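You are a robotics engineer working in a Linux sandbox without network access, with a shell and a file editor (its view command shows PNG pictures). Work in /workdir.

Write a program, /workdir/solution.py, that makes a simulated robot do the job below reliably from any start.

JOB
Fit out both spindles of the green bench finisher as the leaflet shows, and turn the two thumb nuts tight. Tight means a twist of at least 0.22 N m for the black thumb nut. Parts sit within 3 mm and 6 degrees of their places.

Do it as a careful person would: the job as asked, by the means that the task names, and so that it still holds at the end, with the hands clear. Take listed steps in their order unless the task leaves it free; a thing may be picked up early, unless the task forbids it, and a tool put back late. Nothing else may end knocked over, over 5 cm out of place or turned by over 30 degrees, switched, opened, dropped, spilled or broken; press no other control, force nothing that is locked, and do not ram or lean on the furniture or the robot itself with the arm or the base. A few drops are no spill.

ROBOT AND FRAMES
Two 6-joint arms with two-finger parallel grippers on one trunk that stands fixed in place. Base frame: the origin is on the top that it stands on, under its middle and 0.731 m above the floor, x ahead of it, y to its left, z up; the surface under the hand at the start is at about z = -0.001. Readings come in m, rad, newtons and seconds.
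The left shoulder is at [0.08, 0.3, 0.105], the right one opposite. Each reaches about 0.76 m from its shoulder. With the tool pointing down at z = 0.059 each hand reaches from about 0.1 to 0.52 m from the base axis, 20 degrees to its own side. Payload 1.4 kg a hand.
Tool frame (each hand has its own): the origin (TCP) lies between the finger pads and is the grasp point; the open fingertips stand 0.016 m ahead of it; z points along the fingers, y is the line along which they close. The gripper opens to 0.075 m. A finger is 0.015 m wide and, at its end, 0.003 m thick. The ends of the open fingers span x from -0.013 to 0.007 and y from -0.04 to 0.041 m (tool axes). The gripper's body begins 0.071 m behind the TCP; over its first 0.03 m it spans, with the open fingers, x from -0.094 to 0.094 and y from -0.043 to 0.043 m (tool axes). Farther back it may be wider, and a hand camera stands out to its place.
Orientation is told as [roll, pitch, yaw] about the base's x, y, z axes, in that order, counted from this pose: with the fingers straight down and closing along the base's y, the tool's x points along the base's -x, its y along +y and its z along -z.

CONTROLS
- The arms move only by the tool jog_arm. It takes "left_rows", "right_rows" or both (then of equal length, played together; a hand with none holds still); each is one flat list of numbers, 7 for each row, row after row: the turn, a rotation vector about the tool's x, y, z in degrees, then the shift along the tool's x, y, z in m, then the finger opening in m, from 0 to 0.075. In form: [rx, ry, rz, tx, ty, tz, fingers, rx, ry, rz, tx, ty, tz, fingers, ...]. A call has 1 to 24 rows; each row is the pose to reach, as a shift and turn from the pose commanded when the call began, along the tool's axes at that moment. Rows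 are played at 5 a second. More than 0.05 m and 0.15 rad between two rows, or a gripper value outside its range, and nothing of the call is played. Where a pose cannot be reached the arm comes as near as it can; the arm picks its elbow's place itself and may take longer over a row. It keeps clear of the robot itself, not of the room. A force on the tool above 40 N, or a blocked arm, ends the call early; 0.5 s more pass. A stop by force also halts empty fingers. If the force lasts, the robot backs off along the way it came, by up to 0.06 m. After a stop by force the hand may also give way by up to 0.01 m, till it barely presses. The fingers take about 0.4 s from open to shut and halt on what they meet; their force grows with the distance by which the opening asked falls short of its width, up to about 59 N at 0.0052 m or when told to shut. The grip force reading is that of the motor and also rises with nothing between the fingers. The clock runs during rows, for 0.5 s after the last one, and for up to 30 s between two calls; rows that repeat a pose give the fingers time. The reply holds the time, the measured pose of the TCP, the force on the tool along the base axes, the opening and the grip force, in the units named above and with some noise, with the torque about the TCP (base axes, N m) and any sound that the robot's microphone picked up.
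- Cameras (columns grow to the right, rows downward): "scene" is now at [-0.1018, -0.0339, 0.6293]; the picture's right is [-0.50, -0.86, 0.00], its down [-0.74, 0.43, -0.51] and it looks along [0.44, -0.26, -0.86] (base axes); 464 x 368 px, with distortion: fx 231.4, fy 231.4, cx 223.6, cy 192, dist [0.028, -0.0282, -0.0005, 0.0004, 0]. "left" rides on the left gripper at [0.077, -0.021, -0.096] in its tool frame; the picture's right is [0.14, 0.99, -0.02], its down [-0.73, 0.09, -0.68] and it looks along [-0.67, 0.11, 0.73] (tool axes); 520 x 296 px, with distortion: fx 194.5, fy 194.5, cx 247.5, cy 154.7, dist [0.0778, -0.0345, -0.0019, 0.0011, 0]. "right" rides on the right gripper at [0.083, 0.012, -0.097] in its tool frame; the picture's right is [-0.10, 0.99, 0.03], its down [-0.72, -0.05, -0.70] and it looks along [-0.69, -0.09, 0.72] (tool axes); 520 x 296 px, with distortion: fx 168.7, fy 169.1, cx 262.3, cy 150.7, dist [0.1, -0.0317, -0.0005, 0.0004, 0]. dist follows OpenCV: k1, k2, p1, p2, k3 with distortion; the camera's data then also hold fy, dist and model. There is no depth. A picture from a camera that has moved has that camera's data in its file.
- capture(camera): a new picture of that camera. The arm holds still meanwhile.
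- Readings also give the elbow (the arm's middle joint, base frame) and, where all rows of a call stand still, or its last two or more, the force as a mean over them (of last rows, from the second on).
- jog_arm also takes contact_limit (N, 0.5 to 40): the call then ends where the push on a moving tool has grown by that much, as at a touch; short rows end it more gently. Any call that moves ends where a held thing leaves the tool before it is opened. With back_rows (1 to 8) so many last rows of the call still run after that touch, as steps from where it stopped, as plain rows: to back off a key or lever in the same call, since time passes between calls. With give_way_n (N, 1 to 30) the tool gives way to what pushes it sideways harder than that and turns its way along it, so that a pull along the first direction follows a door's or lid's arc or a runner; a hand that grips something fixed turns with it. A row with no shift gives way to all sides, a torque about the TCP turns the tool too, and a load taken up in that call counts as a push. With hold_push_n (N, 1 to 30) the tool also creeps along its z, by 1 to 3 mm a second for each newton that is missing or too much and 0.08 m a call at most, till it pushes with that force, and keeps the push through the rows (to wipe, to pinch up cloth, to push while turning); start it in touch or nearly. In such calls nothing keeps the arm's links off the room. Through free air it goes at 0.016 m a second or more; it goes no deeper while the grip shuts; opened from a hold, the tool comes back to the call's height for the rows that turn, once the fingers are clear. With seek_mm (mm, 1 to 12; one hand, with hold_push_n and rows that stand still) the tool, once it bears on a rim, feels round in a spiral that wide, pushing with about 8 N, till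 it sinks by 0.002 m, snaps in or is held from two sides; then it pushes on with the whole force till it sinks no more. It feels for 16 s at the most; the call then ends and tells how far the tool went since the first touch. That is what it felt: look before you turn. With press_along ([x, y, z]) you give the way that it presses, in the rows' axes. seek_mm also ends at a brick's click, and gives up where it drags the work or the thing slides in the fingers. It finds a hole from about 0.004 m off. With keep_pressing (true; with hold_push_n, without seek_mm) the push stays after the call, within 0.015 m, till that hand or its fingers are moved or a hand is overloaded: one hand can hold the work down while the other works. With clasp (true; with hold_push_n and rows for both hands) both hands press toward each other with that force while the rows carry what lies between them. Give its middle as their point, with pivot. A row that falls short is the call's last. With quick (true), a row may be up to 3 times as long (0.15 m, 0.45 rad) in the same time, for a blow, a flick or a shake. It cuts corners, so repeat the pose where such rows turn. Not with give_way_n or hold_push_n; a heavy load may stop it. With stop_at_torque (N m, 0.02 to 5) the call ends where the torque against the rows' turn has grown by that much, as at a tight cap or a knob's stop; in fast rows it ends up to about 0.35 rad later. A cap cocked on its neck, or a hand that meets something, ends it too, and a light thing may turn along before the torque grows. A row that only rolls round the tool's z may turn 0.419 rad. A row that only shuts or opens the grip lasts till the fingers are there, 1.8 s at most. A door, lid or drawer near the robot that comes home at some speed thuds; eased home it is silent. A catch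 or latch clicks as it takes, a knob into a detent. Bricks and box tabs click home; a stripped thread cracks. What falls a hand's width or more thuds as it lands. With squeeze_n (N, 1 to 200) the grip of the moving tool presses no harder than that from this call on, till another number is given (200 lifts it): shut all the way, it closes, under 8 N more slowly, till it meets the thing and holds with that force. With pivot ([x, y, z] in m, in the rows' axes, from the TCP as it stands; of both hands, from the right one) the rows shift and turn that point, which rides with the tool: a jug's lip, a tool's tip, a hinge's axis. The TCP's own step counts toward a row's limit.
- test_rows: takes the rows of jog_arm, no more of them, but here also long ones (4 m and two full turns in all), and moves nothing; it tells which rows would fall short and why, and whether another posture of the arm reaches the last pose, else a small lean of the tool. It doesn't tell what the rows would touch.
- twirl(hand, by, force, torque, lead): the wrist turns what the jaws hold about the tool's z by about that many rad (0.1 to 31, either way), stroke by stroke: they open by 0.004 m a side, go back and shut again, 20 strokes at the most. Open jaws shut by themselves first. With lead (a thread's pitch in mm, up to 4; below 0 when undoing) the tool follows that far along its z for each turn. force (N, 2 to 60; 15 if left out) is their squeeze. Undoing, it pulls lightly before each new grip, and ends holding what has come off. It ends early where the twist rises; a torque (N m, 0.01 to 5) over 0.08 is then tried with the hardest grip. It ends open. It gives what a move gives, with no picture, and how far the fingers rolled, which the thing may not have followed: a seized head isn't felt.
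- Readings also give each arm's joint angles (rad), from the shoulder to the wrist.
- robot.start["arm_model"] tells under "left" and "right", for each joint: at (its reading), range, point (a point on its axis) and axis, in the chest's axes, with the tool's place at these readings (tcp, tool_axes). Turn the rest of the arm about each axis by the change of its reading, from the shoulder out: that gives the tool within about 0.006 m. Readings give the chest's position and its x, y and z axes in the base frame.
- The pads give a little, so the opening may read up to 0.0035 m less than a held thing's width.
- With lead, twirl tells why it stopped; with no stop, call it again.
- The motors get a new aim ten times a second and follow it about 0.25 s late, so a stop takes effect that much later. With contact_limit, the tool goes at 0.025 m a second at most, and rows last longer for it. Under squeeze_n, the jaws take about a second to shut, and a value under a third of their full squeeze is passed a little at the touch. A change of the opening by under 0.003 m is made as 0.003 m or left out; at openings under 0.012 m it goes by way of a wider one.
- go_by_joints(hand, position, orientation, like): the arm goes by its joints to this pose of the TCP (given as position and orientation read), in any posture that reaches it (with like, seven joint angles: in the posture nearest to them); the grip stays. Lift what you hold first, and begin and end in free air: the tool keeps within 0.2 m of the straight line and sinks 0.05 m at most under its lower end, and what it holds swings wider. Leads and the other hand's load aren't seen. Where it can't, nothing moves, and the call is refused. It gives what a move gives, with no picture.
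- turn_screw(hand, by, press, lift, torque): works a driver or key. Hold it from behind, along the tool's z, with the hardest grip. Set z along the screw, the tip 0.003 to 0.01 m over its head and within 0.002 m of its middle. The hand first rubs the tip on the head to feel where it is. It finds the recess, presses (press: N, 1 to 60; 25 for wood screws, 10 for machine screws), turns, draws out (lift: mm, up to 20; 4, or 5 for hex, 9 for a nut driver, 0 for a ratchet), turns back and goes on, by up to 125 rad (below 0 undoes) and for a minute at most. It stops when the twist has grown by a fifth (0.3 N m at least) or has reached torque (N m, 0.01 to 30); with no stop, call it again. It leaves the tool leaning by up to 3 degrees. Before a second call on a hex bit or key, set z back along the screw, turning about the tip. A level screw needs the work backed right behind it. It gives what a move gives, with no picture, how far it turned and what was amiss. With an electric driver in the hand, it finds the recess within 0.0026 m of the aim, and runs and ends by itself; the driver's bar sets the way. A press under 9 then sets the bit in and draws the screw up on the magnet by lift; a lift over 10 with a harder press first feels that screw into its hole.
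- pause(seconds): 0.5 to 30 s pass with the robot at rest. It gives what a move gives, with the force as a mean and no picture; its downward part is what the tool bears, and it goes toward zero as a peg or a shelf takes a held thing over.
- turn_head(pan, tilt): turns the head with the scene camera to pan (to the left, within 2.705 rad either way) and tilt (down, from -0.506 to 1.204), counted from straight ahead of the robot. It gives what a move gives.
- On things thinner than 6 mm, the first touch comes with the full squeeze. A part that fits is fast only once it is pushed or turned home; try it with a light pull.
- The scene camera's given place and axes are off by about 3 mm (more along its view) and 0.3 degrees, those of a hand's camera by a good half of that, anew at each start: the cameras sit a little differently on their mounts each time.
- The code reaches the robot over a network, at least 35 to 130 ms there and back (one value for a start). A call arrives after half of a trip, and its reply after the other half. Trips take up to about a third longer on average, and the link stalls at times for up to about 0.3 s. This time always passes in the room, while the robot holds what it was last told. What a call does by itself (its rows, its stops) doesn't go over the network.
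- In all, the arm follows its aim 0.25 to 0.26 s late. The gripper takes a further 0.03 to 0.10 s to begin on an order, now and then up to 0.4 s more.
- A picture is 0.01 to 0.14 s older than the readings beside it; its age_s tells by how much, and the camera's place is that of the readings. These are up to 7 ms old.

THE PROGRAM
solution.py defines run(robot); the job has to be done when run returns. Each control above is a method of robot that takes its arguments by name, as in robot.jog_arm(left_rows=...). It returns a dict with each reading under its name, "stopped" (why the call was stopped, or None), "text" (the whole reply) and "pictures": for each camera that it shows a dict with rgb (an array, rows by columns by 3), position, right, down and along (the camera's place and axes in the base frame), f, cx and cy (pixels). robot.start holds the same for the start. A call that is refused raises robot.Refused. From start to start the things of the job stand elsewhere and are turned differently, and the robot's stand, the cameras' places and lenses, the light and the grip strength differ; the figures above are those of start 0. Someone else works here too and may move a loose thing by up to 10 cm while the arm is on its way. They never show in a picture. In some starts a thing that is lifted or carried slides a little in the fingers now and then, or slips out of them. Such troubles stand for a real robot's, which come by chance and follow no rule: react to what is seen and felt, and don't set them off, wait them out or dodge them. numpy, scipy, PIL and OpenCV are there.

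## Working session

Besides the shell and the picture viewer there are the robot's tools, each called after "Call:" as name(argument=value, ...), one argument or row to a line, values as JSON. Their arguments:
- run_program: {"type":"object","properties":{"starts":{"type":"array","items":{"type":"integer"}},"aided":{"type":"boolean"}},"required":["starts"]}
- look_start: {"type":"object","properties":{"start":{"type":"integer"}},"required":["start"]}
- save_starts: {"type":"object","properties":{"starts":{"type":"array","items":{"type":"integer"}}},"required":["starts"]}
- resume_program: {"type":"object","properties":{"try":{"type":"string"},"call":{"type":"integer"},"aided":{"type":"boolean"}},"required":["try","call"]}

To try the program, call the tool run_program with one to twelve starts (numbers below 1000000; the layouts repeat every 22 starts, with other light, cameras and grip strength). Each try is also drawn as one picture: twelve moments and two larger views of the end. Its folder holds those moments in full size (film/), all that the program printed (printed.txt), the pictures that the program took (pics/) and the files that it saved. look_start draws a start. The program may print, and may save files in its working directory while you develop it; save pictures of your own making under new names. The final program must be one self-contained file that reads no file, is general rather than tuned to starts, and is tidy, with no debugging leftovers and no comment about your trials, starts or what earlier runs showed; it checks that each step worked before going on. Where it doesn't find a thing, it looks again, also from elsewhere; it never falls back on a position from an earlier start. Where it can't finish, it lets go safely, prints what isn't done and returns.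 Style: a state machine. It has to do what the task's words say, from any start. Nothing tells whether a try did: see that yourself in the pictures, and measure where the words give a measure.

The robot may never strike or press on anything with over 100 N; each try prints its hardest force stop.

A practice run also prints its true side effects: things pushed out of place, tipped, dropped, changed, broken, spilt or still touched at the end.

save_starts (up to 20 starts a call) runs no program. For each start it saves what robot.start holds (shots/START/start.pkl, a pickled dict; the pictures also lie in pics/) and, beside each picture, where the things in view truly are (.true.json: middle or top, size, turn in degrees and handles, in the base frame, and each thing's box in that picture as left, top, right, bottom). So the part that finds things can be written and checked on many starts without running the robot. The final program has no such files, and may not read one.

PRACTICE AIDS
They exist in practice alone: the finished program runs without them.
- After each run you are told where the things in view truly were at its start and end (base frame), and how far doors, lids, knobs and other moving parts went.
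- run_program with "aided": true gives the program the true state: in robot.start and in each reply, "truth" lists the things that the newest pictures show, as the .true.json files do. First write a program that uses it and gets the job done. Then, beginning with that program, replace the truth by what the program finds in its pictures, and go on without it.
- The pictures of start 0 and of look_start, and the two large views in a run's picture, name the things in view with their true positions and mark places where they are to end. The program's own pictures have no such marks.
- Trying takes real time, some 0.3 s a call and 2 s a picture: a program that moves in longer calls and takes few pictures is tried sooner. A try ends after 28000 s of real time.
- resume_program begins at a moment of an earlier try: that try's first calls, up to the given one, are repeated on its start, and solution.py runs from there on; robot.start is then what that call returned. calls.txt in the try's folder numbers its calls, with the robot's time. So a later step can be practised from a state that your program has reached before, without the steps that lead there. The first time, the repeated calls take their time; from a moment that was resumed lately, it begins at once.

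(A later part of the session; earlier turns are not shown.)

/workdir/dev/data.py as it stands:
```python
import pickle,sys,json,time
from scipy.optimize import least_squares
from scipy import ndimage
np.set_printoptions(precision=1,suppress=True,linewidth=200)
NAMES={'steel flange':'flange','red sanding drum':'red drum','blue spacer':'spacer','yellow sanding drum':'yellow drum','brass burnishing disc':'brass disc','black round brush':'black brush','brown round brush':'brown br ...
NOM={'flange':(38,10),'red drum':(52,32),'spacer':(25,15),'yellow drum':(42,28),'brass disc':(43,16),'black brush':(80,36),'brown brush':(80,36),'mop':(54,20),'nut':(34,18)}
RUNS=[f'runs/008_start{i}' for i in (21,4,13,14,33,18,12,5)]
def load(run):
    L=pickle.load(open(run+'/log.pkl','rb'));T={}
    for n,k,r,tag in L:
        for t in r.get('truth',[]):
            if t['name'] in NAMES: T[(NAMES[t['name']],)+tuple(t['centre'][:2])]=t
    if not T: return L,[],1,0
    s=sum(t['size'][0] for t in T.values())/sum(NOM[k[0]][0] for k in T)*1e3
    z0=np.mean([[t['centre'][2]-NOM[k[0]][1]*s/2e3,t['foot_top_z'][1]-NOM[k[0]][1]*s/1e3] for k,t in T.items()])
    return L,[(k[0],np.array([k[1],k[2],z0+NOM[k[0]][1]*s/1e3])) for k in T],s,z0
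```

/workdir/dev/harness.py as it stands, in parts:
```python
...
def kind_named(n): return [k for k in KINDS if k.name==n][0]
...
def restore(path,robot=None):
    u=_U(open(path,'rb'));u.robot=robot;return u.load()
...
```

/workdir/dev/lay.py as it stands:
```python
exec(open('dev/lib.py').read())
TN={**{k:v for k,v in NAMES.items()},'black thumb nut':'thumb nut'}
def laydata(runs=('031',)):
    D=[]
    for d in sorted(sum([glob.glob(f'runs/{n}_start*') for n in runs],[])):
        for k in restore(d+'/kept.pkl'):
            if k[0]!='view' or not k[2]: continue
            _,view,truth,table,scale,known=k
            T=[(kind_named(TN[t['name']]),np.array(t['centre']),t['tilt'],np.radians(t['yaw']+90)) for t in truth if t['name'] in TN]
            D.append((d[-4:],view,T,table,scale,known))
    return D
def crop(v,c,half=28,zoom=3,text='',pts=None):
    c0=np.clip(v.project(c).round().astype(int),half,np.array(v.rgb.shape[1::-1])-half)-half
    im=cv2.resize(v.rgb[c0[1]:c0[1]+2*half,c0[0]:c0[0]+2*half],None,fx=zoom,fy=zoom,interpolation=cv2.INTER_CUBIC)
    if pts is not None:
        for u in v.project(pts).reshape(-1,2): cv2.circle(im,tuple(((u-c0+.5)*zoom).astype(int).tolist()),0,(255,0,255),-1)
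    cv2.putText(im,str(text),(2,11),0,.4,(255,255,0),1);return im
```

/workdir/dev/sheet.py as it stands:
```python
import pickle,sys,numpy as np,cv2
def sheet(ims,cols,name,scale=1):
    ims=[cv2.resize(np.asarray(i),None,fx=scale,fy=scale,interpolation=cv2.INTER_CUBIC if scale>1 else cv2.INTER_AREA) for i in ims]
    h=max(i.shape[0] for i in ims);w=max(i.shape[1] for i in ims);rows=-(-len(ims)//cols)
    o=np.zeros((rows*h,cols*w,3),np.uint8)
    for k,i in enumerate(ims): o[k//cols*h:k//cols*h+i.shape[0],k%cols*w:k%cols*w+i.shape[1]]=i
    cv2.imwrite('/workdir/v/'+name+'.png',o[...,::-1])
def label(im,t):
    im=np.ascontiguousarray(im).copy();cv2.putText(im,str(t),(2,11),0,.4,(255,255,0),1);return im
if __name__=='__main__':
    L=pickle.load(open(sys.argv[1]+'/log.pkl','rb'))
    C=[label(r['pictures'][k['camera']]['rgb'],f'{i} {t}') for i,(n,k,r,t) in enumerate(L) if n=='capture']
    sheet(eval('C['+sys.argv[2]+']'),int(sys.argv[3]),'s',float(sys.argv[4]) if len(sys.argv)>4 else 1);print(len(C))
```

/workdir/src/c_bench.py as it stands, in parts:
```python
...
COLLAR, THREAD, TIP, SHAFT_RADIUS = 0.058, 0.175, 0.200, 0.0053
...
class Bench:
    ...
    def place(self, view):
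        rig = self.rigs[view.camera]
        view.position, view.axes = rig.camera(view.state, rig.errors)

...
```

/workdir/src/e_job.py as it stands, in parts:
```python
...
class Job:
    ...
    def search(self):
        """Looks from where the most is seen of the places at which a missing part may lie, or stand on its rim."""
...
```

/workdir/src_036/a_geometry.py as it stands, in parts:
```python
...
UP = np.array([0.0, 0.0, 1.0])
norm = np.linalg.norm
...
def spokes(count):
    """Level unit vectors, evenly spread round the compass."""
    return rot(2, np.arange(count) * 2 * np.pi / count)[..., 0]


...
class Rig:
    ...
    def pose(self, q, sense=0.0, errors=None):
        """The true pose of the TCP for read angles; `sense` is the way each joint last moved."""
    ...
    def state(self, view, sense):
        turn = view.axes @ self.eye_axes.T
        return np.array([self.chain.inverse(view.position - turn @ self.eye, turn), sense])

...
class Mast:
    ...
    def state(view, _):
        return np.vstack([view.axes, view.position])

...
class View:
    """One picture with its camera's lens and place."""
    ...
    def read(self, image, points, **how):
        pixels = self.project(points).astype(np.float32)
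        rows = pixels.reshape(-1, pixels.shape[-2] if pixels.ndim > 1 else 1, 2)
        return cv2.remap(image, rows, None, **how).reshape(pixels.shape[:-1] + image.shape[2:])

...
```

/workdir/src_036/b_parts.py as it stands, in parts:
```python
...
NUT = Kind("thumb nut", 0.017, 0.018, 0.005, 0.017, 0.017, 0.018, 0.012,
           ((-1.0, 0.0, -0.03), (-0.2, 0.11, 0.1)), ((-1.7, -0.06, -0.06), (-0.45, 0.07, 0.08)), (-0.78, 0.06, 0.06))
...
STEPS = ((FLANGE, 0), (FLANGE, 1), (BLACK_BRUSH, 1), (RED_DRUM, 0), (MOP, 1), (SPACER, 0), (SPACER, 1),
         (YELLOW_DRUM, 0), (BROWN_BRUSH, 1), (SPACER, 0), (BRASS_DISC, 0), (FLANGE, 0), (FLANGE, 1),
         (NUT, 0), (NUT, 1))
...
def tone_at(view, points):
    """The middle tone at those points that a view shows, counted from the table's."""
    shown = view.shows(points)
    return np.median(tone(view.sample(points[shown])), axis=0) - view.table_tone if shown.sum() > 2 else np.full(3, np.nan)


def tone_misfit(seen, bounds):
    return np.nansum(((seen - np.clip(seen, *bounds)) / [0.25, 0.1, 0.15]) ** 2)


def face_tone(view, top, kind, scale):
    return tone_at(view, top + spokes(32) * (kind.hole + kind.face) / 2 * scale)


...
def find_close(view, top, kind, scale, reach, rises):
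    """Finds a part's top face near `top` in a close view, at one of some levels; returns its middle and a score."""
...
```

```bash
cd /workdir; cat src/c_bench.py
```

```text
# ---------------------------------------------------------------- the bench

# The finisher in its own frame, before the common scale.
BODY = np.array([0.110, 0.256, 0.050])
SCREWS = lattice([-0.043, 0.043], [-0.1175, 0.1175], [0.051]).reshape(-1, 3)
SPINDLES = np.array([[0.0, 0.072, 0.0], [0.0, -0.072, 0.0]])
COLLAR, THREAD, TIP, SHAFT_RADIUS = 0.058, 0.175, 0.200, 0.0053
LEAFLET_LEAN, LEAFLET_LENGTH = 0.48, 0.30
CLUTTER_HEIGHT = 0.045
TOPPLING_BANK = 0.95

# A mark's point `local` lies in the plane through the camera that has this `normal`, in the camera's axes.
Sighting = namedtuple("Sighting", "view local normal spread")


class Mark:
    """Something on the table, or at the height `floor` over it, whose place is fitted to its sightings."""

    floor = 0.0

    def __init__(self, place, yaw=0.0):
        self.pose = np.array([place[0], place[1], yaw])
        self.sightings = []

    def sight(self, view, local, point, across=None, pixels=0.3):
        """Notes that the mark's point `local` shows at `point`; with `across`, in that direction only."""
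        ray = unit((point - view.position) @ view.axes)
        first = unit(np.cross(ray, [0, 1, 0])) if across is None else across @ view.axes
        spread = np.hypot(pixels / view.focal[0], 0.0004 / norm(point - view.position))
        for normal in [first, np.cross(ray, first)] if across is None else [first]:
            self.sightings.append(Sighting(view, local, normal, spread))


class Part(Mark):
    """A part that lies on its face. The hand has one of its `headings`, its `bank`, and leaves it at its `lean`, if any."""

    headings, bank, lean = np.arange(0, 2 * np.pi, 0.07), 0.0, None

    def __init__(self, place, kind=None, floor=0.0):
        super().__init__(place)
        self.ballots, self.votes = [], dict.fromkeys(KINDS, 0.0)
        self.floor, self.misses, self.present = floor, 0, True
        self.vote([(kind, place, 2.0)] if kind else [])

    def left_at(self, place):
        return Part(place, self.kind)

    def vote(self, ballots):
        """Counts ballots (kind, place, weight). Those from different sides agree only on a kind of the right height."""
        self.ballots += ballots
        for kind in KINDS:
            own = np.array([[*place[:2], weight] for voted, place, weight in self.ballots if voted == kind]).reshape(-1, 3)
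            agreement = 1 / (1 + (norm(own[:, None, :2] - own[:, :2], axis=2) / 0.005) ** 2)
            self.votes[kind] = np.max(agreement @ own[:, 2], initial=0.0)

    @property
    def kind(self):
        return max(KINDS, key=self.votes.get)

    @property
    def belief(self):
        return self.votes[self.kind] * 0.5 ** self.misses


class Fallen(Mark):
    """A part on its rim, with its axis toward its yaw, or tipped from there by `bank` on the open lower finger.

    Its `kind` has the sizes that it shows to fingers which take it by its faces; `flat` is its true kind.
    """

    lean = 0.0

    def __init__(self, flat, place, yaw=0.0, score=1.0, bank=0.0):
        super().__init__(place, yaw)
        self.flat, self.score, self.bank, self.present = flat, score, bank, True
        depth = flat.radius - flat.grip / 2
        height = depth + (2 * flat.radius - depth) * np.cos(bank) + (flat.height / 2 + 0.006) * np.sin(bank)
        self.kind = flat._replace(radius=np.hypot(flat.radius, flat.height / 2), height=height,
                                  grip=flat.height / 2, wall=2 * depth, give=flat.give + flat.height - flat.tread)

    @property
    def headings(self):
        return Part.headings if self.bank else self.pose[2] + np.array([-np.pi, np.pi]) / 2

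    def left_at(self, place):
        return Fallen(self.flat, place, bank=TOPPLING_BANK)


class Cornered(Fallen):
    """A part on its rim whose faces the fingers cannot get at. They take it anyhow, and leave it on its rim."""

    headings, lean = Part.headings, None

    def __init__(self, flat, place, score=1.0):
        super().__init__(flat, place, score=score)
        self.kind = self.kind._replace(grip=self.kind.radius, wall=2 * flat.radius,
                                       give=flat.give + 2.1 * self.kind.radius - flat.tread)

    def left_at(self, place):
        return type(self)(self.flat, place)


class Inverted(Cornered):
    """A part that is held upside down. The hand leans over to stand it on its rim, from where it is toppled anew."""

    lean = 0.8


class Bench:
    """All that is known of the table and the things on it, and of the errors of the arms and cameras."""

    def __init__(self, rigs):
        self.rigs = rigs
        self.table, self.scale = -0.005, 1.0
        self.views, self.parts, self.fallen = [], [], []
        self.finisher = self.leaflet = self.rack = self.clutter = None
        self.stacks = ([], [])

    # -------- where things are

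    def locate(self, mark, local):
        return np.array([*mark.pose[:2], self.table]) + self.scale * (local + UP * mark.floor) @ rot(2, mark.pose[2]).T

    def top(self, part):
        return self.locate(part, UP * part.kind.height)

    def spindle(self, side, height=TIP):
        return self.locate(self.finisher, SPINDLES[side] + UP * height)

    def seat(self, side):
        """Where the next part comes to rest on a spindle."""
        return self.spindle(side, COLLAR + sum(kind.height for kind in self.stacks[side]))

    def loose(self, kind=None, belief=0.6):
        """The parts that lie on the table, the surest first."""
        found = [p for p in self.parts if p.present and p.belief >= belief and kind in (None, p.kind)]
        return sorted(found, key=lambda part: -part.belief)

    def body(self):
        return Box(self.locate(self.finisher, UP * BODY / 2), rot(2, self.finisher.pose[2]), BODY * self.scale / 2)

    def shape(self, kind, top):
        return [Post(top, kind.grip * self.scale)] + (
            [Post(top - UP * kind.wall * self.scale, kind.radius * self.scale)] if kind.grip < kind.radius else [])

    def stack(self, side, kinds=None):
        """The parts on a spindle, as obstacles."""
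        kinds = kinds or self.stacks[side]
        tops = COLLAR + np.cumsum([kind.height for kind in kinds])
        return [post for kind, top in zip(kinds, tops) for post in self.shape(kind, self.spindle(side, top))]

    def bounds(self):
        """The wall behind the leaflet, and the back of the next work place on the left."""
        axes = rot(2, self.finisher.pose[2])
        return [Box(self.leaflet.middle + axes @ middle, axes, np.ones(3)) for middle in ([1.12, 0, 0], [0.88, 1.48, 0])]

    # -------- fitting

    def adjust(self, rounds=4):
        """Fits the errors of the rigs, the table's height, the scale and all places to the sightings."""
        marks = [mark for mark in [self.finisher] + self.parts if mark.sightings]
        sightings = [sighting for mark in marks for sighting in mark.sightings]
        if not sightings:
            return
        names = list(self.rigs)
        views = sorted(dict.fromkeys(s.view for s in sightings), key=lambda view: names.index(view.camera))
        states = {name: np.array([view.state for view in views if view.camera == name]) for name in names}
        rigs = {name: rig for name, rig in self.rigs.items() if len(states[name])}
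        of_view = np.array([views.index(s.view) for s in sightings])
        of_mark = np.repeat(np.arange(len(marks)), [len(mark.sightings) for mark in marks])
        local = np.array([UP * marks[m].kind.height if s.local is None else s.local for m, s in zip(of_mark, sightings)])
        normal = np.array([s.normal / s.spread for s in sightings])
        spread = np.concatenate([[0.004, 0.04]] + [rig.SPREAD.ravel() for rig in rigs.values()])
        ends = np.cumsum([2] + [rig.SPREAD.size for rig in rigs.values()])

        def misfit(values, poses):
            cameras = [rig.camera(states[name], values[:, a:b].reshape((-1, 1) + rig.SPREAD.shape))
                       for (name, rig), a, b in zip(rigs.items(), ends, ends[1:])]
            position, axes = (np.concatenate(column, axis=1)[:, of_view] for column in zip(*cameras))
            points = poses[..., of_mark, :] * [1, 1, 0] + UP * (values[:, None, :1] - 0.005)
            points = points + (1 + values[:, None, 1:2]) * apply(rot(2, poses[..., of_mark, 2]), local)
            return np.sum(unit(points - position) * apply(axes, normal), axis=-1)

        values = np.concatenate([[self.table + 0.005, self.scale - 1]] + [rig.errors.ravel() for rig in rigs.values()])
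        poses, count = np.array([mark.pose for mark in marks]), len(values)
        for tolerance in np.geomspace(rounds ** 2 / 3, 2.0, rounds):
            tried = misfit(values + 1e-6 * np.eye(count + 1, count, -1), poses)
            slopes = np.zeros((len(sightings), count + poses.size))
            slopes[:, :count] = (tried[1:] - tried[0]).T / 1e-6
            for k, moved in enumerate(misfit(values[None], poses + 1e-6 * np.eye(3)[:, None])):
                slopes[np.arange(len(sightings)), count + 3 * of_mark + k] = (moved - tried[0]) / 1e-6
            weighted = slopes.T / (1 + (tried[0] / tolerance) ** 2)
            stiffness = np.concatenate([spread ** -2, np.full(poses.size, 0.05 ** -2)])
            pull = stiffness * np.concatenate([values, np.zeros(poses.size)])
            step = np.linalg.solve(weighted @ slopes + np.diag(stiffness), weighted @ tried[0] + pull)
            values, poses = values - step[:count], poses - step[count:].reshape(-1, 3)
        self.table, self.scale = values[0] - 0.005, values[1] + 1
        for rig, a, b in zip(rigs.values(), ends, ends[1:]):
            rig.errors = values[a:b].reshape(rig.SPREAD.shape)
        for mark, pose in zip(marks, poses):
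            mark.pose = pose
        for view in self.views:
            self.place(view)

    def place(self, view):
        rig = self.rigs[view.camera]
        view.position, view.axes = rig.camera(view.state, rig.errors)

    # -------- reading pictures

    def mask(self, view, floor=0.0):
        """Marks what hides the table, or the finisher's top, in a view, and notes the table's tone there."""
        for box in filter(None, (None if floor else self.body(), self.leaflet)):
            view.cover(box.cloud())
        for side in (0, 1):
            for post in self.stack(side) + [Post(self.spindle(side), SHAFT_RADIUS)]:
                view.cover(np.linspace(self.spindle(side, COLLAR), post.top, 8)[:, None] + spokes(16) * post.radius)
        self.note_table_tone(view)

    def note_table_tone(self, view):
        points = PLAN[::5, ::5].reshape(-1, 3) + UP * self.table
        points = points[(points[:, 0] > 0.1) & (points[:, 1] > -0.6) & (points[:, 1] < 0.2)]
        points = points[view.shows(points) & (unit(view.position - points)[:, 2] > 0.35)]
        view.table_tone = np.median(tone(view.sample(points) if len(points) > 20 else view.rgb.reshape(-1, 3)), axis=0)

    def detect(self, view, floor=0.0):
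        """The verdicts on everything in a view that looks like a part lying on the table, or on the finisher's top."""
        level = self.table + floor * self.scale
        grid = lattice(np.arange(-0.02, 0.72, 0.0015), np.arange(-0.78, 0.34, 0.0015), [level + 0.018])
        usable = view.shows(grid) & (unit(view.position - grid)[..., 2] > 0.45)
        if floor:
            usable &= self.body().distance(grid) < 0.019
        if usable.sum() < 500:
            return []
        window = ndimage.find_objects(ndimage.maximum_filter(usable, 41 if floor else 1).astype(int))[0]
        found = [judge(view, point, level, self.scale)
                 for point in ring_candidates(view, grid[window], usable[window], self.scale)]
        kept = []
        for verdicts in sorted(filter(None, found), key=lambda v: -max(score for score, _ in v.values())):
            kind = max(verdicts, key=lambda k: verdicts[k][0])
            score, top = verdicts[kind]
            if score > 0.33 and all(norm((top - other)[:2]) > 0.8 * (kind.radius + k.radius) for k, other, _ in kept):
                kept.append((kind, top, verdicts))
        return kept

    def absorb(self, view, doubt=0.012):
        """Takes in a view whose camera may be off by `doubt` on the table: updates the parts and all errors."""
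        clear = view.free.copy()
        if view not in self.views:
            self.views.append(view)
        if doubt > 0.02:
            self.mask(view)
            for part, top, _ in self.match(view, doubt):
                if part:
                    part.sight(view, None, top)
            self.adjust(8)
            self.forget(view)
            view.free = clear.copy()
        self.sight_finisher(view)
        self.mask(view)
        seen = []
        for part, top, verdicts in self.match(view, min(doubt, 0.012)):
            if part is None:
                part = Part(top)
                self.parts.append(part)
            sharpness = min(2.0, 0.004 / view.grain(top))
            part.vote([(kind, place, max(score - 0.25, 0) * sharpness) for kind, (score, place) in verdicts.items()])
            score, top = verdicts.get(part.kind, (0.3, top))
            part.sight(view, None, top, pixels=0.18 / max(score, 0.1))
            part.misses = 0
            seen.append(part)
        for part in self.loose(belief=0):
            if part not in seen and self.in_plain_view(view, part):
                part.misses += 1
                part.present = part.belief > 0.05
        view.free = clear
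        self.adjust()
        self.merge_doubles()
        return seen

    def merge_doubles(self):
        parts = self.loose(belief=0)
        for k, part in enumerate(parts):
            for surer in parts[:k]:
                if part.present and surer.present and norm(part.pose[:2] - surer.pose[:2]) < 0.018:
                    surer.vote(part.ballots)
                    surer.sightings += part.sightings
                    surer.misses = min(surer.misses, part.misses)
                    part.present, part.sightings = False, []

    def forget(self, view):
        for mark in [self.finisher] + self.parts:
            mark.sightings = [sighting for sighting in mark.sightings if sighting.view is not view]

    def in_plain_view(self, view, part):
        top = self.top(part)
        return (view.camera != "scene" and unit(view.position - top)[2] > 0.65
                and view.shows(top + spokes(12) * part.kind.face * [[[0.3]], [[1.2]]]).all())

    def match(self, view, doubt):
        """Pairs what a view shows with the known parts, allowing for one common shift."""
        found, known = self.detect(view), self.loose(belief=0)
        if not found or not known:
            return [(None, top, verdicts) for _, top, verdicts in found]
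        tops = [self.top(part) for part in known]
        shifts = np.array([[view.slide(top, other[2]) - other for other in tops] for _, top, _ in found])
        alike = np.array([[part.kind in verdicts or part.belief < 1 for part in known] for _, _, verdicts in found])
        near = np.vstack([shifts[alike & (norm(shifts, axis=2) < doubt)], np.zeros(3)])
        support = np.exp(-(norm(near[:, None] - near, axis=2) / (0.25 * doubt)) ** 2).sum(axis=1)
        gaps = np.where(alike, norm(shifts - near[support.argmax()], axis=2), 1.0)
        return [(known[row.argmin()] if row.min() < 0.006 + 0.2 * doubt else None, top, verdicts)
                for row, (_, top, verdicts) in zip(gaps, found)]

    def sight_finisher(self, view):
        """Notes where a view shows the finisher's four screws."""
        steps = np.arange(-14, 15) * 0.0008
        for local in SCREWS:
            grid = self.locate(self.finisher, local + lattice(steps, steps, [0.0]))
            if view.shows(grid).all() and unit(view.position - grid[14, 14])[2] > 0.5:
                pale = np.log(view.sample(grid) @ [0.5, 0, 0.5] + 12)
                soft = ndimage.gaussian_filter(pale, 2.0)
                around = [ndimage.shift(soft, 8 * way[:2], order=1, mode="nearest") for way in spokes(8)]
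                spot = (soft - np.max(around, axis=0))[7:-7, 7:-7]
                if spot.max() > 0.08:
                    i, j = np.unravel_index(spot.argmax(), spot.shape)
                    window = np.s_[i + 2:i + 13, j + 2:j + 13]
                    weight = np.maximum(soft[window] - soft[i + 7, j + 7] + 0.6 * spot.max(), 0)
                    self.finisher.sight(view, local, np.tensordot(weight, grid[window]) / weight.sum())

    def find_finisher(self):
        """Fits the finisher's outline to the green in the views; tells whether it is there."""
        area = PLAN[90:310, 60:470]
        for view in self.views:
            self.note_table_tone(view)
        levels = [self.mosaic(area + UP * (self.table + z)) @ [0, -0.75, 0.5] for z in (0.008, BODY[2])]
        green = np.clip(ndimage.grey_closing(np.minimum(*levels), 7) / 0.04 - 2.2, -1, 1).astype(np.float32)
        offsets = lattice(*[np.arange(-80, 81) * CELL] * 2, [0.0])
        best = (0.0,)
        for yaw, scale in lattice(np.arange(-0.3, 0.301, 0.015), np.arange(0.92, 1.09, 0.02)).reshape(-1, 2):
            outline = np.clip(0.5 - Box(0, rot(2, yaw), BODY * scale / 2).distance(offsets) / CELL, 0, 1)
            fit = cv2.filter2D(green, -1, outline)
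            if fit.max() > max(best[0], 0.3 * outline.sum()):
                best = fit.max(), Mark(area.reshape(-1, 3)[fit.argmax()], yaw), scale
        if best[0]:
            _, self.finisher, self.scale = best
        return best[0] > 0

    def mosaic(self, grid):
        """The tones on a level grid, counted from the table's, as most views agree on them."""
        layers = [np.where((view.shows(grid) & (unit(view.position - grid)[..., 2] > 0.5))[..., None],
                           tone(view.sample(grid)) - view.table_tone, np.inf) for view in self.views]
        layers = np.sort(layers, axis=0)
        middle = np.take_along_axis(layers, np.maximum(np.isfinite(layers).sum(axis=0)[None] - 1, 0) // 2, axis=0)[0]
        return np.where(np.isfinite(middle), middle, 0.0)

    def find_edge(self, heading, reaches, span, contrast):
        """The straight edge on the table, seen from the finisher toward `heading`, with the greatest contrast."""
        best = (-np.inf,)
        for yaw in self.finisher.pose[2] + heading + np.arange(-0.12, 0.121, 0.015):
            grid = self.locate(self.finisher, 0 * UP) + lattice(reaches, span, [0.0]) @ rot(2, yaw).T
            tones = self.mosaic(grid)
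            step = contrast((tones[3:] + tones[2:-1] - tones[1:-2] - tones[:-3]) / 2).mean(axis=1)
            if step.max() > best[0]:
                best = step.max(), grid[step.argmax() + 1:step.argmax() + 3].mean(axis=(0, 1)), rot(2, yaw)
        return best[1:]

    def find_surroundings(self):
        """Finds the leaflet behind the finisher, the rack beyond the table's right edge and the clutter."""
        foot, axes = self.find_edge(0, np.arange(0.085, 0.19, CELL), np.arange(-0.14, 0.141, 0.01),
                                    lambda step: np.clip(step[..., 0], -0.5, 0.5))
        span = np.arange(-0.32, 0.321, 0.004)
        strips = self.mosaic(foot + lattice([-0.008, -0.005, 0.004, 0.006], span, [0.0]) @ axes.T)[..., 0]
        paper = np.cumsum(np.clip(strips[2:].mean(axis=0) - strips[:2].mean(axis=0), 0, 0.4) - 0.2)
        ends = span[[paper[:len(span) // 2].argmin(), len(span) // 2 + paper[len(span) // 2:].argmax()]]
        half = np.array([0.004, np.ptp(ends) / 2 + 0.002, LEAFLET_LENGTH / 2])
        axes = axes @ rot(1, LEAFLET_LEAN)
        self.leaflet = Box(foot + axes @ [half[0], ends.mean() + 0.002, half[2]], axes, half)

        edge, axes = self.find_edge(-np.pi / 2, np.arange(0.30, 0.42, CELL), np.arange(-0.3, 0.2, 0.015),
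                                    lambda step: np.clip(step[..., 1] + step[..., 2], -0.4, 0.4))
        self.rack = Box(edge + axes[:, 0] * 0.515, axes, np.array([0.5, 2.0, 2.0]))

        grid = PLAN[::2, ::2] + UP * (self.table + 0.012)
        tones = self.mosaic(grid)
        odd = (tones[..., 1] + tones[..., 2] > 0.25) | (tones[..., 0] < -0.8)
        odd &= (grid - self.locate(self.finisher, 0 * UP)) @ self.body().axes[:, 1] > 0.2
        odd &= (grid - self.leaflet.middle) @ self.leaflet.axes[:, 1] > half[1] + 0.02 - (grid[..., 0] < foot[0] - 0.03)
        for part in self.loose():
            odd &= Post(self.top(part) + UP, part.kind.radius * self.scale).distance(grid) > 0.006
        odd = ndimage.binary_opening(ndimage.binary_closing(odd), iterations=3)
        self.clutter = Clutter(ndimage.distance_transform_edt(~odd) * 2 * CELL - CELL, self.table + CLUTTER_HEIGHT)

    def review(self):
        """Reads all pictures again, now that the cameras' errors and the scale are known."""
        self.parts = [part for part in self.parts if part.present]
        for part in self.parts:
            earlier, part.ballots = part.ballots, []
            part.vote([(kind, place, 0.1 * weight) for kind, place, weight in earlier])
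        for view in self.views:
            self.forget(view)
            self.absorb(view)


class Clutter(namedtuple("Clutter", "aside top")):
    """Other things on the table, as a map of the level distance from them."""

    def distance(self, points):
        cell = np.rint((points[..., :2] - PLAN[0, 0, :2]) / (2 * CELL)).astype(int)
        cell = np.clip(cell, 0, np.array(self.aside.shape) - 1)
        return np.maximum(self.aside[cell[..., 0], cell[..., 1]], points[..., 2] - self.top)
```

```bash
cd /workdir; cat dev/t61.py; cat dev/lib.py; cat dev/st.py; cat dev/sub.py
```

```text
exec(open('dev/lay.py').read())
R=defaultdict(list)
for d in sorted(glob.glob('runs/02[3-8]_start*')+glob.glob('runs/036_start*')):
    try: K=restore(d+'/kept.pkl')
    except Exception as e: print(d,e);continue
    for k in K:
        if k[0]=='on' and len(k)==7:
            _,v,side,stack,tip,top,scale=k
            kind=[a for a,s in STEPS if s==side][len(stack)]
            seat=COLLAR+sum(a.height for a in stack)
            if seat>.165: continue
            s0=find_close(v,top,kind,scale,.006,[0.])[1]
            s1=find_close(v,top+UP*(.175-seat)*scale,kind,scale,.006,[0.])[1]
            R[side,len(stack),kind.name].append((s0,s1))
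for k,v in sorted(R.items()):
    v=np.array(v);print(k,len(v),np.percentile(v[:,0],[0,10,50]).round(2).tolist(),np.percentile(v[:,1],[50,90,100]).round(2).tolist(),(v[:,1]-v[:,0]).max().round(2))
import os;os.environ['OMP_NUM_THREADS']=os.environ['OPENBLAS_NUM_THREADS']='1'
import glob
for _f in sorted(glob.glob('/workdir/src/*.py'))+['/workdir/dev/data.py','/workdir/dev/harness.py']: exec(compile(open(_f).read(),_f,'exec'))
exec(open('/workdir/dev/sheet.py').read().split("if __name__")[0])
cv2.setNumThreads(1)
import glob,re,sys,pickle,numpy as np
from collections import Counter
C=Counter()
for d in sorted(sum([glob.glob(f'/workdir/runs/{n}_start*') for n in sys.argv[1:]],[])):
    n=0;feel=[];side=[];tight=[];T=[]
    for l in open(d+'/out.txt'):
        if '   try' in l: n+=1
        elif '   on ' in l or 'does not go' in l: C[n]+=1;n=0
        elif 'plan ' in l: n=0
        if '   feel' in l: feel.append(re.search(r'feel [a-z ]+(\S+)',l)[1])
        if 'sideways' in l: side.append(max(map(float,re.findall(r'\[([^\]]*)\]',l)[0].split())))
    L=pickle.load(open(d+'/log.pkl','rb'))
    for _,_,r,_ in L[::-1]:
        T=[x['tilt'] for x in r.get('truth',[]) if 'nut' in x['name']]
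        if len(T)==2: break
    print(d[-4:],'feel',feel,'side',side,'tilt',T)
print(sorted(C.items()))
def sub(f,a,b):
    f='/workdir/src/'+{'a':'a_geometry','b':'b_parts','c':'c_bench','d':'d_arm','e':'e_job'}[f]+'.py'
    s=open(f).read(); assert s.count(a)==1,(f,a,s.count(a)); open(f,'w').write(s.replace(a,b))
def between(f,a,b,new):
    f='/workdir/src/'+{'a':'a_geometry','b':'b_parts','c':'c_bench','d':'d_arm','e':'e_job'}[f]+'.py'
    s=open(f).read(); i=s.index(a); j=s.index(b,i+1) if b else len(s); open(f,'w').write(s[:i]+new+s[j:])
```

```bash
cd /workdir; cat dev/lay.py | head -20; cat > dev/t70.py <<'E'
exec(open('dev/lib.py').read())
P=defaultdict(list);N=defaultdict(list)
def meas(v,top,kind,scale):
    seen,score=find_close(v,top,kind,scale,.006,[0.])
    t=face_tone(v,seen,kind,scale)
    mis=min(tone_misfit(t+[s,0,0],kind.top) for s in (0,.25))
    return score,mis,*t
ALL=[]
for d in sorted(glob.glob('runs/02[3-8]_start*')+glob.glob('runs/03[6-9]_start*')+glob.glob('runs/04[01]_start*')):
    try: K=restore(d+'/kept.pkl')
    except Exception as e: continue
    for k in K:
        if k[0]=='on' and len(k)==7:
            _,v,side,stack,tip,top,scale=k
            ks=[a for a,s in STEPS if s==side]
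            kind=ks[len(stack)]
            m=meas(v,top,kind,scale)
            P[side,len(stack),kind.name].append(m)
            if m[0]<.33 or m[1]>2: print('weak',d[5:],side,len(stack),kind.name,np.round(m,2).tolist())
            if len(stack)+1<len(ks):
                nx=ks[len(stack)+1]
                t2=top+UP*nx.height*scale if nx!=NUT else top+UP*(TIP*scale+.011-(COLLAR+sum(a.height for a in ks[:-1]))*scale)
                N[side,len(stack)+1,nx.name].append(meas(v,t2,nx,scale))
for k in sorted(P):
    p=np.array(P[k]);n=np.array(N.get(k,[[0]*5]))
    print(k,len(p),'pos score',np.percentile(p[:,0],[0,5,50]).round(2).tolist(),'mis',np.percentile(p[:,1],[50,95,100]).round(1).tolist(),'| neg score',np.percentile(n[:,0],[50,95,100]).round(2).tolist(),'mis',np.percentile(n[:,1],[0,5,50]).round(1).tolist())
E
python dev/t70.py
```

```text
exec(open('dev/lib.py').read())
TN={**{k:v for k,v in NAMES.items()},'black thumb nut':'thumb nut'}
def laydata(runs=('031',)):
    D=[]
    for d in sorted(sum([glob.glob(f'runs/{n}_start*') for n in runs],[])):
        for k in restore(d+'/kept.pkl'):
            if k[0]!='view' or not k[2]: continue
            _,view,truth,table,scale,known=k
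            T=[(kind_named(TN[t['name']]),np.array(t['centre']),t['tilt'],np.radians(t['yaw']+90)) for t in truth if t['name'] in TN]
            D.append((d[-4:],view,T,table,scale,known))
    return D
def crop(v,c,half=28,zoom=3,text='',pts=None):
    c0=np.clip(v.project(c).round().astype(int),half,np.array(v.rgb.shape[1::-1])-half)-half
    im=cv2.resize(v.rgb[c0[1]:c0[1]+2*half,c0[0]:c0[0]+2*half],None,fx=zoom,fy=zoom,interpolation=cv2.INTER_CUBIC)
    if pts is not None:
        for u in v.project(pts).reshape(-1,2): cv2.circle(im,tuple(((u-c0+.5)*zoom).astype(int).tolist()),0,(255,0,255),-1)
    cv2.putText(im,str(text),(2,11),0,.4,(255,255,0),1);return im
weak 023_start10 0 5 brass disc [0.67, 2.19, -0.92, 0.29, 1.92]
weak 036_start3011 1 4 brown brush [0.3, 0.2, -0.41, 0.29, 0.42]
weak 036_start3018 0 1 red drum [0.32, 0.0, -0.55, 0.06, 0.07]
weak 041_start4001 0 1 red drum [0.24, 0.0, -0.47, 0.09, 0.09]
weak 041_start4001 0 2 spacer [0.27, 0.0, -0.39, -0.22, -0.42]
weak 041_start4008 0 4 spacer [0.54, 9.62, -0.85, 0.08, 0.11]
(0, 0, 'flange') 56 pos score [0.53, 0.56, 0.66] mis [0.0, 0.0, 0.0] | neg score [0.0, 0.0, 0.0] mis [0.0, 0.0, 0.0]
(0, 1, 'red drum') 56 pos score [0.24, 0.35, 0.47] mis [0.0, 0.0, 0.1] | neg score [0.25, 0.3, 0.31] mis [0.0, 0.0, 0.0]
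(0, 2, 'spacer') 55 pos score [0.27, 0.36, 0.49] mis [0.0, 0.0, 0.7] | neg score [0.14, 0.28, 0.34] mis [6.2, 6.6, 7.4]
(0, 3, 'yellow drum') 55 pos score [0.48, 0.51, 0.63] mis [0.0, 0.2, 1.5] | neg score [0.39, 0.5, 0.58] mis [0.0, 0.0, 0.6]
(0, 4, 'spacer') 55 pos score [0.41, 0.44, 0.54] mis [0.0, 1.0, 9.6] | neg score [0.39, 0.5, 0.53] mis [5.5, 7.2, 9.2]
(0, 5, 'brass disc') 53 pos score [0.54, 0.6, 0.69] mis [0.0, 0.3, 2.2] | neg score [0.38, 0.47, 0.53] mis [8.3, 9.1, 13.2]
(0, 6, 'flange') 53 pos score [0.47, 0.49, 0.62] mis [0.0, 0.2, 1.3] | neg score [0.74, 0.81, 0.85] mis [24.4, 28.6, 51.4]
(0, 7, 'thumb nut') 53 pos score [0.55, 0.58, 0.72] mis [0.0, 0.4, 0.6] | neg score [0.49, 0.63, 0.68] mis [0.0, 0.0, 0.0]
(1, 0, 'flange') 56 pos score [0.49, 0.58, 0.68] mis [0.0, 0.0, 0.0] | neg score [0.0, 0.0, 0.0] mis [0.0, 0.0, 0.0]
(1, 1, 'black brush') 56 pos score [0.63, 0.63, 0.68] mis [0.0, 0.0, 0.0] | neg score [0.58, 0.66, 0.72] mis [4.8, 5.0, 6.0]
(1, 2, 'mop') 55 pos score [0.68, 0.72, 0.79] mis [0.0, 0.0, 0.0] | neg score [0.35, 0.47, 0.49] mis [6.3, 7.7, 18.3]
(1, 3, 'spacer') 55 pos score [0.45, 0.56, 0.61] mis [0.0, 0.0, 0.3] | neg score [0.22, 0.29, 0.38] mis [5.6, 7.0, 8.2]
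(1, 4, 'brown brush') 56 pos score [0.3, 0.74, 0.79] mis [0.0, 0.3, 0.4] | neg score [0.45, 0.55, 0.58] mis [4.7, 5.1, 6.0]
(1, 5, 'flange') 52 pos score [0.67, 0.72, 0.76] mis [0.0, 0.2, 0.9] | neg score [0.53, 0.68, 0.73] mis [3.5, 4.1, 7.2]
(1, 6, 'thumb nut') 52 pos score [0.4, 0.45, 0.55] mis [0.0, 0.2, 0.5] | neg score [0.53, 0.77, 0.79] mis [0.0, 0.0, 0.0]
```

```bash
cd /workdir; cat > dev/t71.py <<'E'
exec(open('dev/lay.py').read())
P=defaultdict(list);ims=[]
def meas(v,top,kind,scale):
    seen,score=find_close(v,top,kind,scale,.006,[0.])
    t=tone_at(v,seen+spokes(32)*(kind.face+kind.radius)/2*scale)
    return score,*t
for d in sorted(glob.glob('runs/02[3-8]_start*')+glob.glob('runs/03[6-9]_start*')+glob.glob('runs/04[01]_start*')):
    try: K=restore(d+'/kept.pkl')
    except Exception as e: continue
    for k in K:
        if k[0]=='on' and len(k)==7:
            _,v,side,stack,tip,top,scale=k
            ks=[a for a,s in STEPS if s==side]
            kind=ks[len(stack)]
            if side or len(stack)>3: continue
            if len(stack) in(1,3): P[kind.name,'pos'].append(meas(v,top,kind,scale))
            else:
                nx=ks[len(stack)+1];P[nx.name,'neg'].append(meas(v,top+UP*nx.height*scale,nx,scale))
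            if '041' in d and len(ims)<32: ims.append(crop(v,top,text=d[-4:]+kind.name))
for k in sorted(P):
    p=np.array(P[k]);print(k,len(p));print(np.percentile(p,[0,5,50,95,100],axis=0).T.round(2).tolist())
cv2.imwrite('v/a.png',np.vstack([np.hstack(ims[i:i+8]) for i in range(0,32,8)])[...,::-1])
E
python dev/t71.py
```

```text
('red drum', 'neg') 56
[[0.2, 0.21, 0.25, 0.3, 0.31], [-0.69, -0.51, -0.27, -0.1, -0.04], [-0.24, -0.23, -0.18, -0.14, -0.11], [0.01, 0.03, 0.07, 0.12, 0.14]]
('red drum', 'pos') 56
[[0.24, 0.35, 0.47, 0.61, 0.62], [-0.81, -0.68, -0.45, -0.29, -0.19], [0.01, 0.05, 0.11, 0.16, 0.17], [0.09, 0.12, 0.17, 0.21, 0.22]]
('yellow drum', 'neg') 55
[[0.22, 0.29, 0.39, 0.5, 0.58], [-0.91, -0.81, -0.54, -0.35, -0.28], [-0.16, 0.05, 0.11, 0.19, 0.22], [0.05, 0.08, 0.13, 0.18, 0.2]]
('yellow drum', 'pos') 55
[[0.48, 0.51, 0.63, 0.73, 0.76], [-0.56, -0.55, -0.23, -0.04, 0.01], [0.04, 0.06, 0.13, 0.17, 0.2], [0.25, 0.29, 0.38, 0.5, 0.52]]
```

View /workdir/v/a.png

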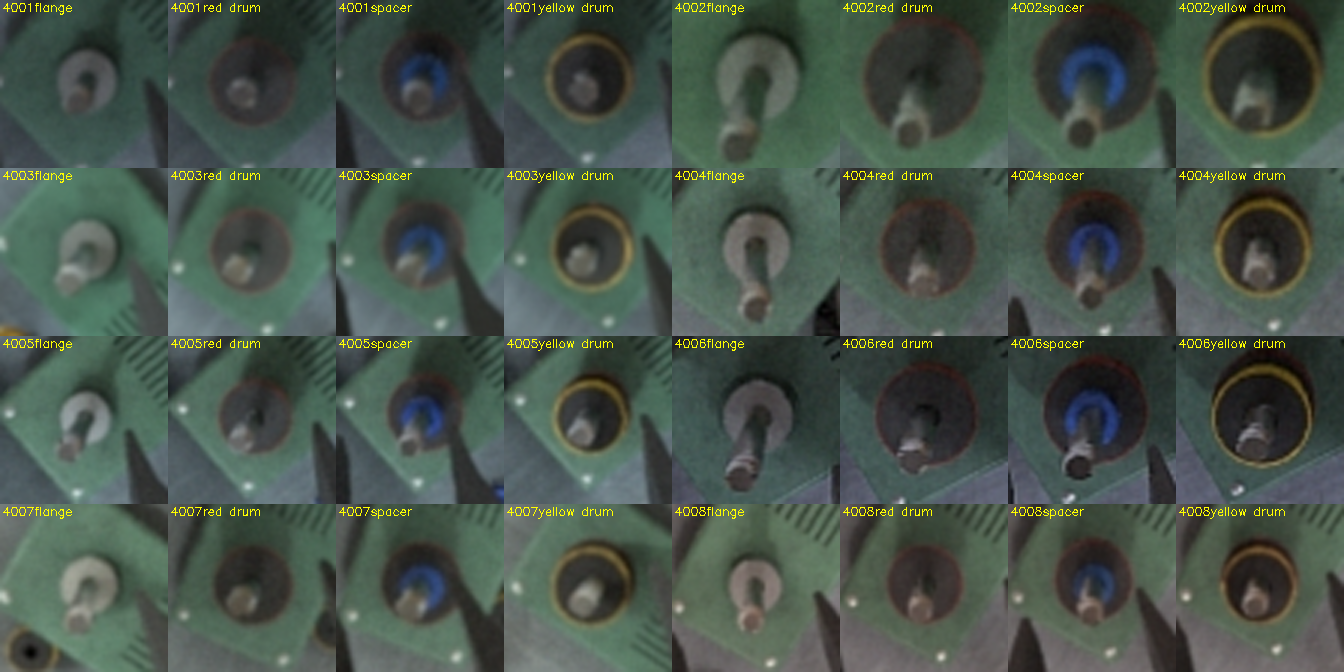

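```bash
cd /workdir; cat > dev/t72.py <<'E'
exec(open('dev/lib.py').read())
P=defaultdict(list);N=defaultdict(list)
SH=(.1,.2,.3,.5,.7,.85)
def meas(v,top,kind,scale):
    seen,score=find_close(v,top,kind,scale,.006,[0.])
    return [min(tone_misfit(tone_at(v,seen+spokes(32)*(kind.hole+(kind.face-kind.hole)*sh)*scale)+[s,0,0],kind.top) for s in (0,.25)) for sh in SH]
for d in sorted(glob.glob('runs/02[3-8]_start*')+glob.glob('runs/03[6-9]_start*')+glob.glob('runs/04[01]_start*')):
    try: K=restore(d+'/kept.pkl')
    except Exception as e: continue
    for k in K:
        if k[0]=='on' and len(k)==7:
            _,v,side,stack,tip,top,scale=k
            if '4008' in d and side==0 and len(stack)>=4: continue
            ks=[a for a,s in STEPS if s==side]
            kind=ks[len(stack)]
            P[side,len(stack),kind.name].append(meas(v,top,kind,scale))
            if len(stack)+1<len(ks):
                nx=ks[len(stack)+1]
                t2=top+UP*nx.height*scale if nx!=NUT else top+UP*(TIP*scale+.011-(COLLAR+sum(a.height for a in ks[:-1]))*scale)
                N[side,len(stack)+1,nx.name].append(meas(v,t2,nx,scale))
for k in sorted(P):
    p=np.array(P[k]);n=np.array(N.get(k,[[0]*6]))
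    print(k,'pos max',p.max(0).round(1).tolist(),'| neg min',n.min(0).round(1).tolist(),'neg 20%',np.percentile(n,20,axis=0).round(1).tolist())
E
python dev/t72.py
```

```text
(0, 0, 'flange') pos max [0.2, 0.0, 0.0, 0.0, 0.0, 0.0] | neg min [0, 0, 0, 0, 0, 0] neg 20% [0.0, 0.0, 0.0, 0.0, 0.0, 0.0]
(0, 1, 'red drum') pos max [0.1, 0.1, 0.1, 0.1, 0.1, 0.4] | neg min [0.0, 0.0, 0.0, 0.0, 0.1, 0.9] neg 20% [0.0, 0.0, 0.0, 0.0, 0.7, 2.6]
(0, 2, 'spacer') pos max [6.3, 3.7, 2.2, 0.7, 0.6, 1.0] | neg min [6.2, 6.2, 6.4, 6.2, 6.2, 6.3] neg 20% [6.6, 6.7, 6.9, 7.0, 7.0, 7.1]
(0, 3, 'yellow drum') pos max [1.8, 2.5, 1.7, 1.5, 1.3, 4.7] | neg min [0.0, 0.0, 0.1, 0.0, 0.0, 0.0] neg 20% [13.3, 12.8, 8.5, 0.2, 0.0, 0.0]
(0, 4, 'spacer') pos max [5.1, 3.4, 2.1, 1.9, 1.5, 1.6] | neg min [4.9, 5.1, 5.2, 5.5, 6.2, 6.1] neg 20% [8.0, 7.9, 7.8, 8.1, 8.6, 8.9]
(0, 5, 'brass disc') pos max [0.3, 0.7, 0.5, 2.2, 2.1, 0.3] | neg min [12.0, 12.9, 13.3, 8.3, 1.4, 1.7] neg 20% [16.5, 18.8, 17.5, 11.8, 6.5, 11.4]
(0, 6, 'flange') pos max [2.5, 1.8, 1.5, 1.3, 1.2, 0.6] | neg min [9.4, 24.0, 25.4, 24.4, 24.4, 25.1] neg 20% [19.4, 32.9, 39.2, 39.3, 39.8, 37.6]
(0, 7, 'thumb nut') pos max [0.5, 0.6, 0.6, 0.6, 0.5, 0.6] | neg min [0.0, 0.0, 0.0, 0.0, 0.0, 0.0] neg 20% [0.0, 0.0, 0.0, 0.0, 0.0, 0.0]
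(1, 0, 'flange') pos max [0.1, 0.0, 0.0, 0.0, 0.0, 0.0] | neg min [0, 0, 0, 0, 0, 0] neg 20% [0.0, 0.0, 0.0, 0.0, 0.0, 0.0]
(1, 1, 'black brush') pos max [1.1, 0.3, 0.0, 0.0, 0.0, 0.1] | neg min [5.1, 5.0, 4.8, 4.8, 5.1, 5.9] neg 20% [5.5, 5.6, 5.5, 5.6, 5.9, 6.9]
(1, 2, 'mop') pos max [2.2, 0.0, 0.0, 0.0, 0.0, 0.0] | neg min [0.3, 1.4, 3.5, 6.3, 15.3, 17.8] neg 20% [1.0, 3.6, 7.4, 13.7, 18.5, 20.0]
(1, 3, 'spacer') pos max [1.9, 0.8, 0.2, 0.3, 0.7, 2.9] | neg min [5.9, 5.7, 5.7, 5.6, 5.6, 5.6] neg 20% [7.6, 7.5, 7.6, 7.6, 7.5, 7.7]
(1, 4, 'brown brush') pos max [6.0, 1.6, 0.4, 0.4, 0.4, 2.3] | neg min [5.4, 5.3, 5.2, 4.7, 4.5, 4.0] neg 20% [11.7, 9.8, 7.1, 5.5, 4.9, 4.8]
(1, 5, 'flange') pos max [1.6, 1.4, 1.4, 0.9, 0.8, 0.6] | neg min [1.7, 2.7, 3.0, 3.5, 2.8, 4.4] neg 20% [3.1, 4.2, 4.7, 5.4, 5.1, 6.2]
(1, 6, 'thumb nut') pos max [0.5, 0.5, 0.5, 0.5, 0.7, 1.8] | neg min [0.0, 0.0, 0.0, 0.0, 0.0, 0.0] neg 20% [0.0, 0.0, 0.0, 0.0, 0.0, 0.0]
```

```bash
cd /workdir; cat > dev/t73.py <<'E'
exec(open('dev/lib.py').read())
import re
n=0
for d in sorted(glob.glob('runs/041_start*')+glob.glob('runs/036_start*')):
    L=pickle.load(open(d+'/log.pkl','rb'))
    job=restore(sorted(glob.glob(d+'/job*.pkl'),key=lambda f:int(re.findall(r'job(\d+)',f)[0]))[-1])
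    caps=[r for nme,k,r,t in L if nme=='capture' and 'inspect_load' in r['_fn']]
    rows=[];kind=None
    for l in open(d+'/out.txt'):
        m=re.search(r'plan ([a-z ]+) \[',l)
        if m: kind=kind_named(m[1])
        if '  load' in l: rows.append((kind,np.array(re.findall(r'\[([^\]]*)\]',l)[0].split(),float)/1e3))
    assert len(rows)==len(caps),(d,len(rows),len(caps))
    rig=job.arms['right'].rig
    for r,(kind,top) in zip(caps,rows):
        v=View('right',r['pictures']['right']);v.state=rig.state(v,np.zeros(6));job.bench.place(v)
        p,t=rig.pose(v.state[0]);v.free[:]=1
        a,b=(find_close(v,p+t@top,kind,job.bench.scale,R,np.arange(-.01,.0061,.002)) for R in(.01,.02))
        n+=1
        if norm(a[0]-b[0])>.003 or b[1]<.5: print(d[-4:],kind.name,round(a[1],2),round(b[1],2),(a[0]-p)@t*1e3,(b[0]-p)@t*1e3)
print(n)
E
python dev/t73.py; grep -n "def state" -A14 src/*.py
```

```text
3011 brown brush 0.89 0.9 [-7.8 -4.6 16.2] [-5.5 -3.5 12.9]
3011 brown brush 0.31 0.72 [-15.8  -2.3   7.6] [-14.1  -2.7   1.4]
3018 flange 0.44 0.44 [-3.8  0.4  8.4] [-3.9  0.   8.3]
4001 flange 0.5 0.5 [-2.4 -2.5 10.6] [-0.7 -0.9  6.9]
4006 flange 0.59 0.61 [-6.6 -1.7 12.5] [-3.6 -1.1  9.3]
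4007 flange 0.45 0.45 [ 0.1 -0.8  7.7] [ 0.3 -0.8  7.7]
4007 flange 0.42 0.43 [-1.9 -1.7 10.1] [-1.7 -1.7 10.2]
4008 spacer 0.47 0.71 [10.3  1.8  9.8] [-16.2  -2.4   1.9]
4009 yellow drum 0.78 0.78 [ 5.3 -1.7 -2.2] [ 2.7 -1.6  1. ]
4009 brown brush 0.64 0.64 [-2.6 -2.4 10.9] [ 1.  -0.8  6. ]
346
src/a_geometry.py:217:    def state(self, view, sense):
src/a_geometry.py-218-        turn = view.axes @ self.eye_axes.T
src/a_geometry.py-219-        return np.array([self.chain.inverse(view.position - turn @ self.eye, turn), sense])
src/a_geometry.py-220-
src/a_geometry.py-221-    def camera(self, state, errors):
src/a_geometry.py-222-        position, turn = self.pose(state[..., 0, :], state[..., 1, :], errors)
src/a_geometry.py-223-        mount = errors[..., -1, :]
src/a_geometry.py-224-        return position + apply(turn, self.eye + mount[..., :3]), turn @ euler(mount[..., 3:]) @ self.eye_axes
src/a_geometry.py-225-
src/a_geometry.py-226-
src/a_geometry.py-227-class Mast:
src/a_geometry.py-228-    """The scene camera with the fitted error of its mount."""
src/a_geometry.py-229-
src/a_geometry.py-230-    SPREAD = np.array([0.003, 0.003, 0.006, 0.005, 0.005, 0.005])
src/a_geometry.py-231-
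--
src/a_geometry.py:236:    def state(view, _):
src/a_geometry.py-237-        return np.vstack([view.axes, view.position])
src/a_geometry.py-238-
src/a_geometry.py-239-    @staticmethod
src/a_geometry.py-240-    def camera(state, errors):
src/a_geometry.py-241-        axes = state[..., :3, :]
src/a_geometry.py-242-        return state[..., 3, :] + apply(axes, errors[..., :3]), axes @ euler(errors[..., 3:])
src/a_geometry.py-243-
src/a_geometry.py-244-
src/a_geometry.py-245-# ---------------------------------------------------------------- pictures
src/a_geometry.py-246-
src/a_geometry.py-247-class View:
src/a_geometry.py-248-    """One picture with its camera's lens and place."""
src/a_geometry.py-249-
src/a_geometry.py-250-    def __init__(self, camera, picture):
```

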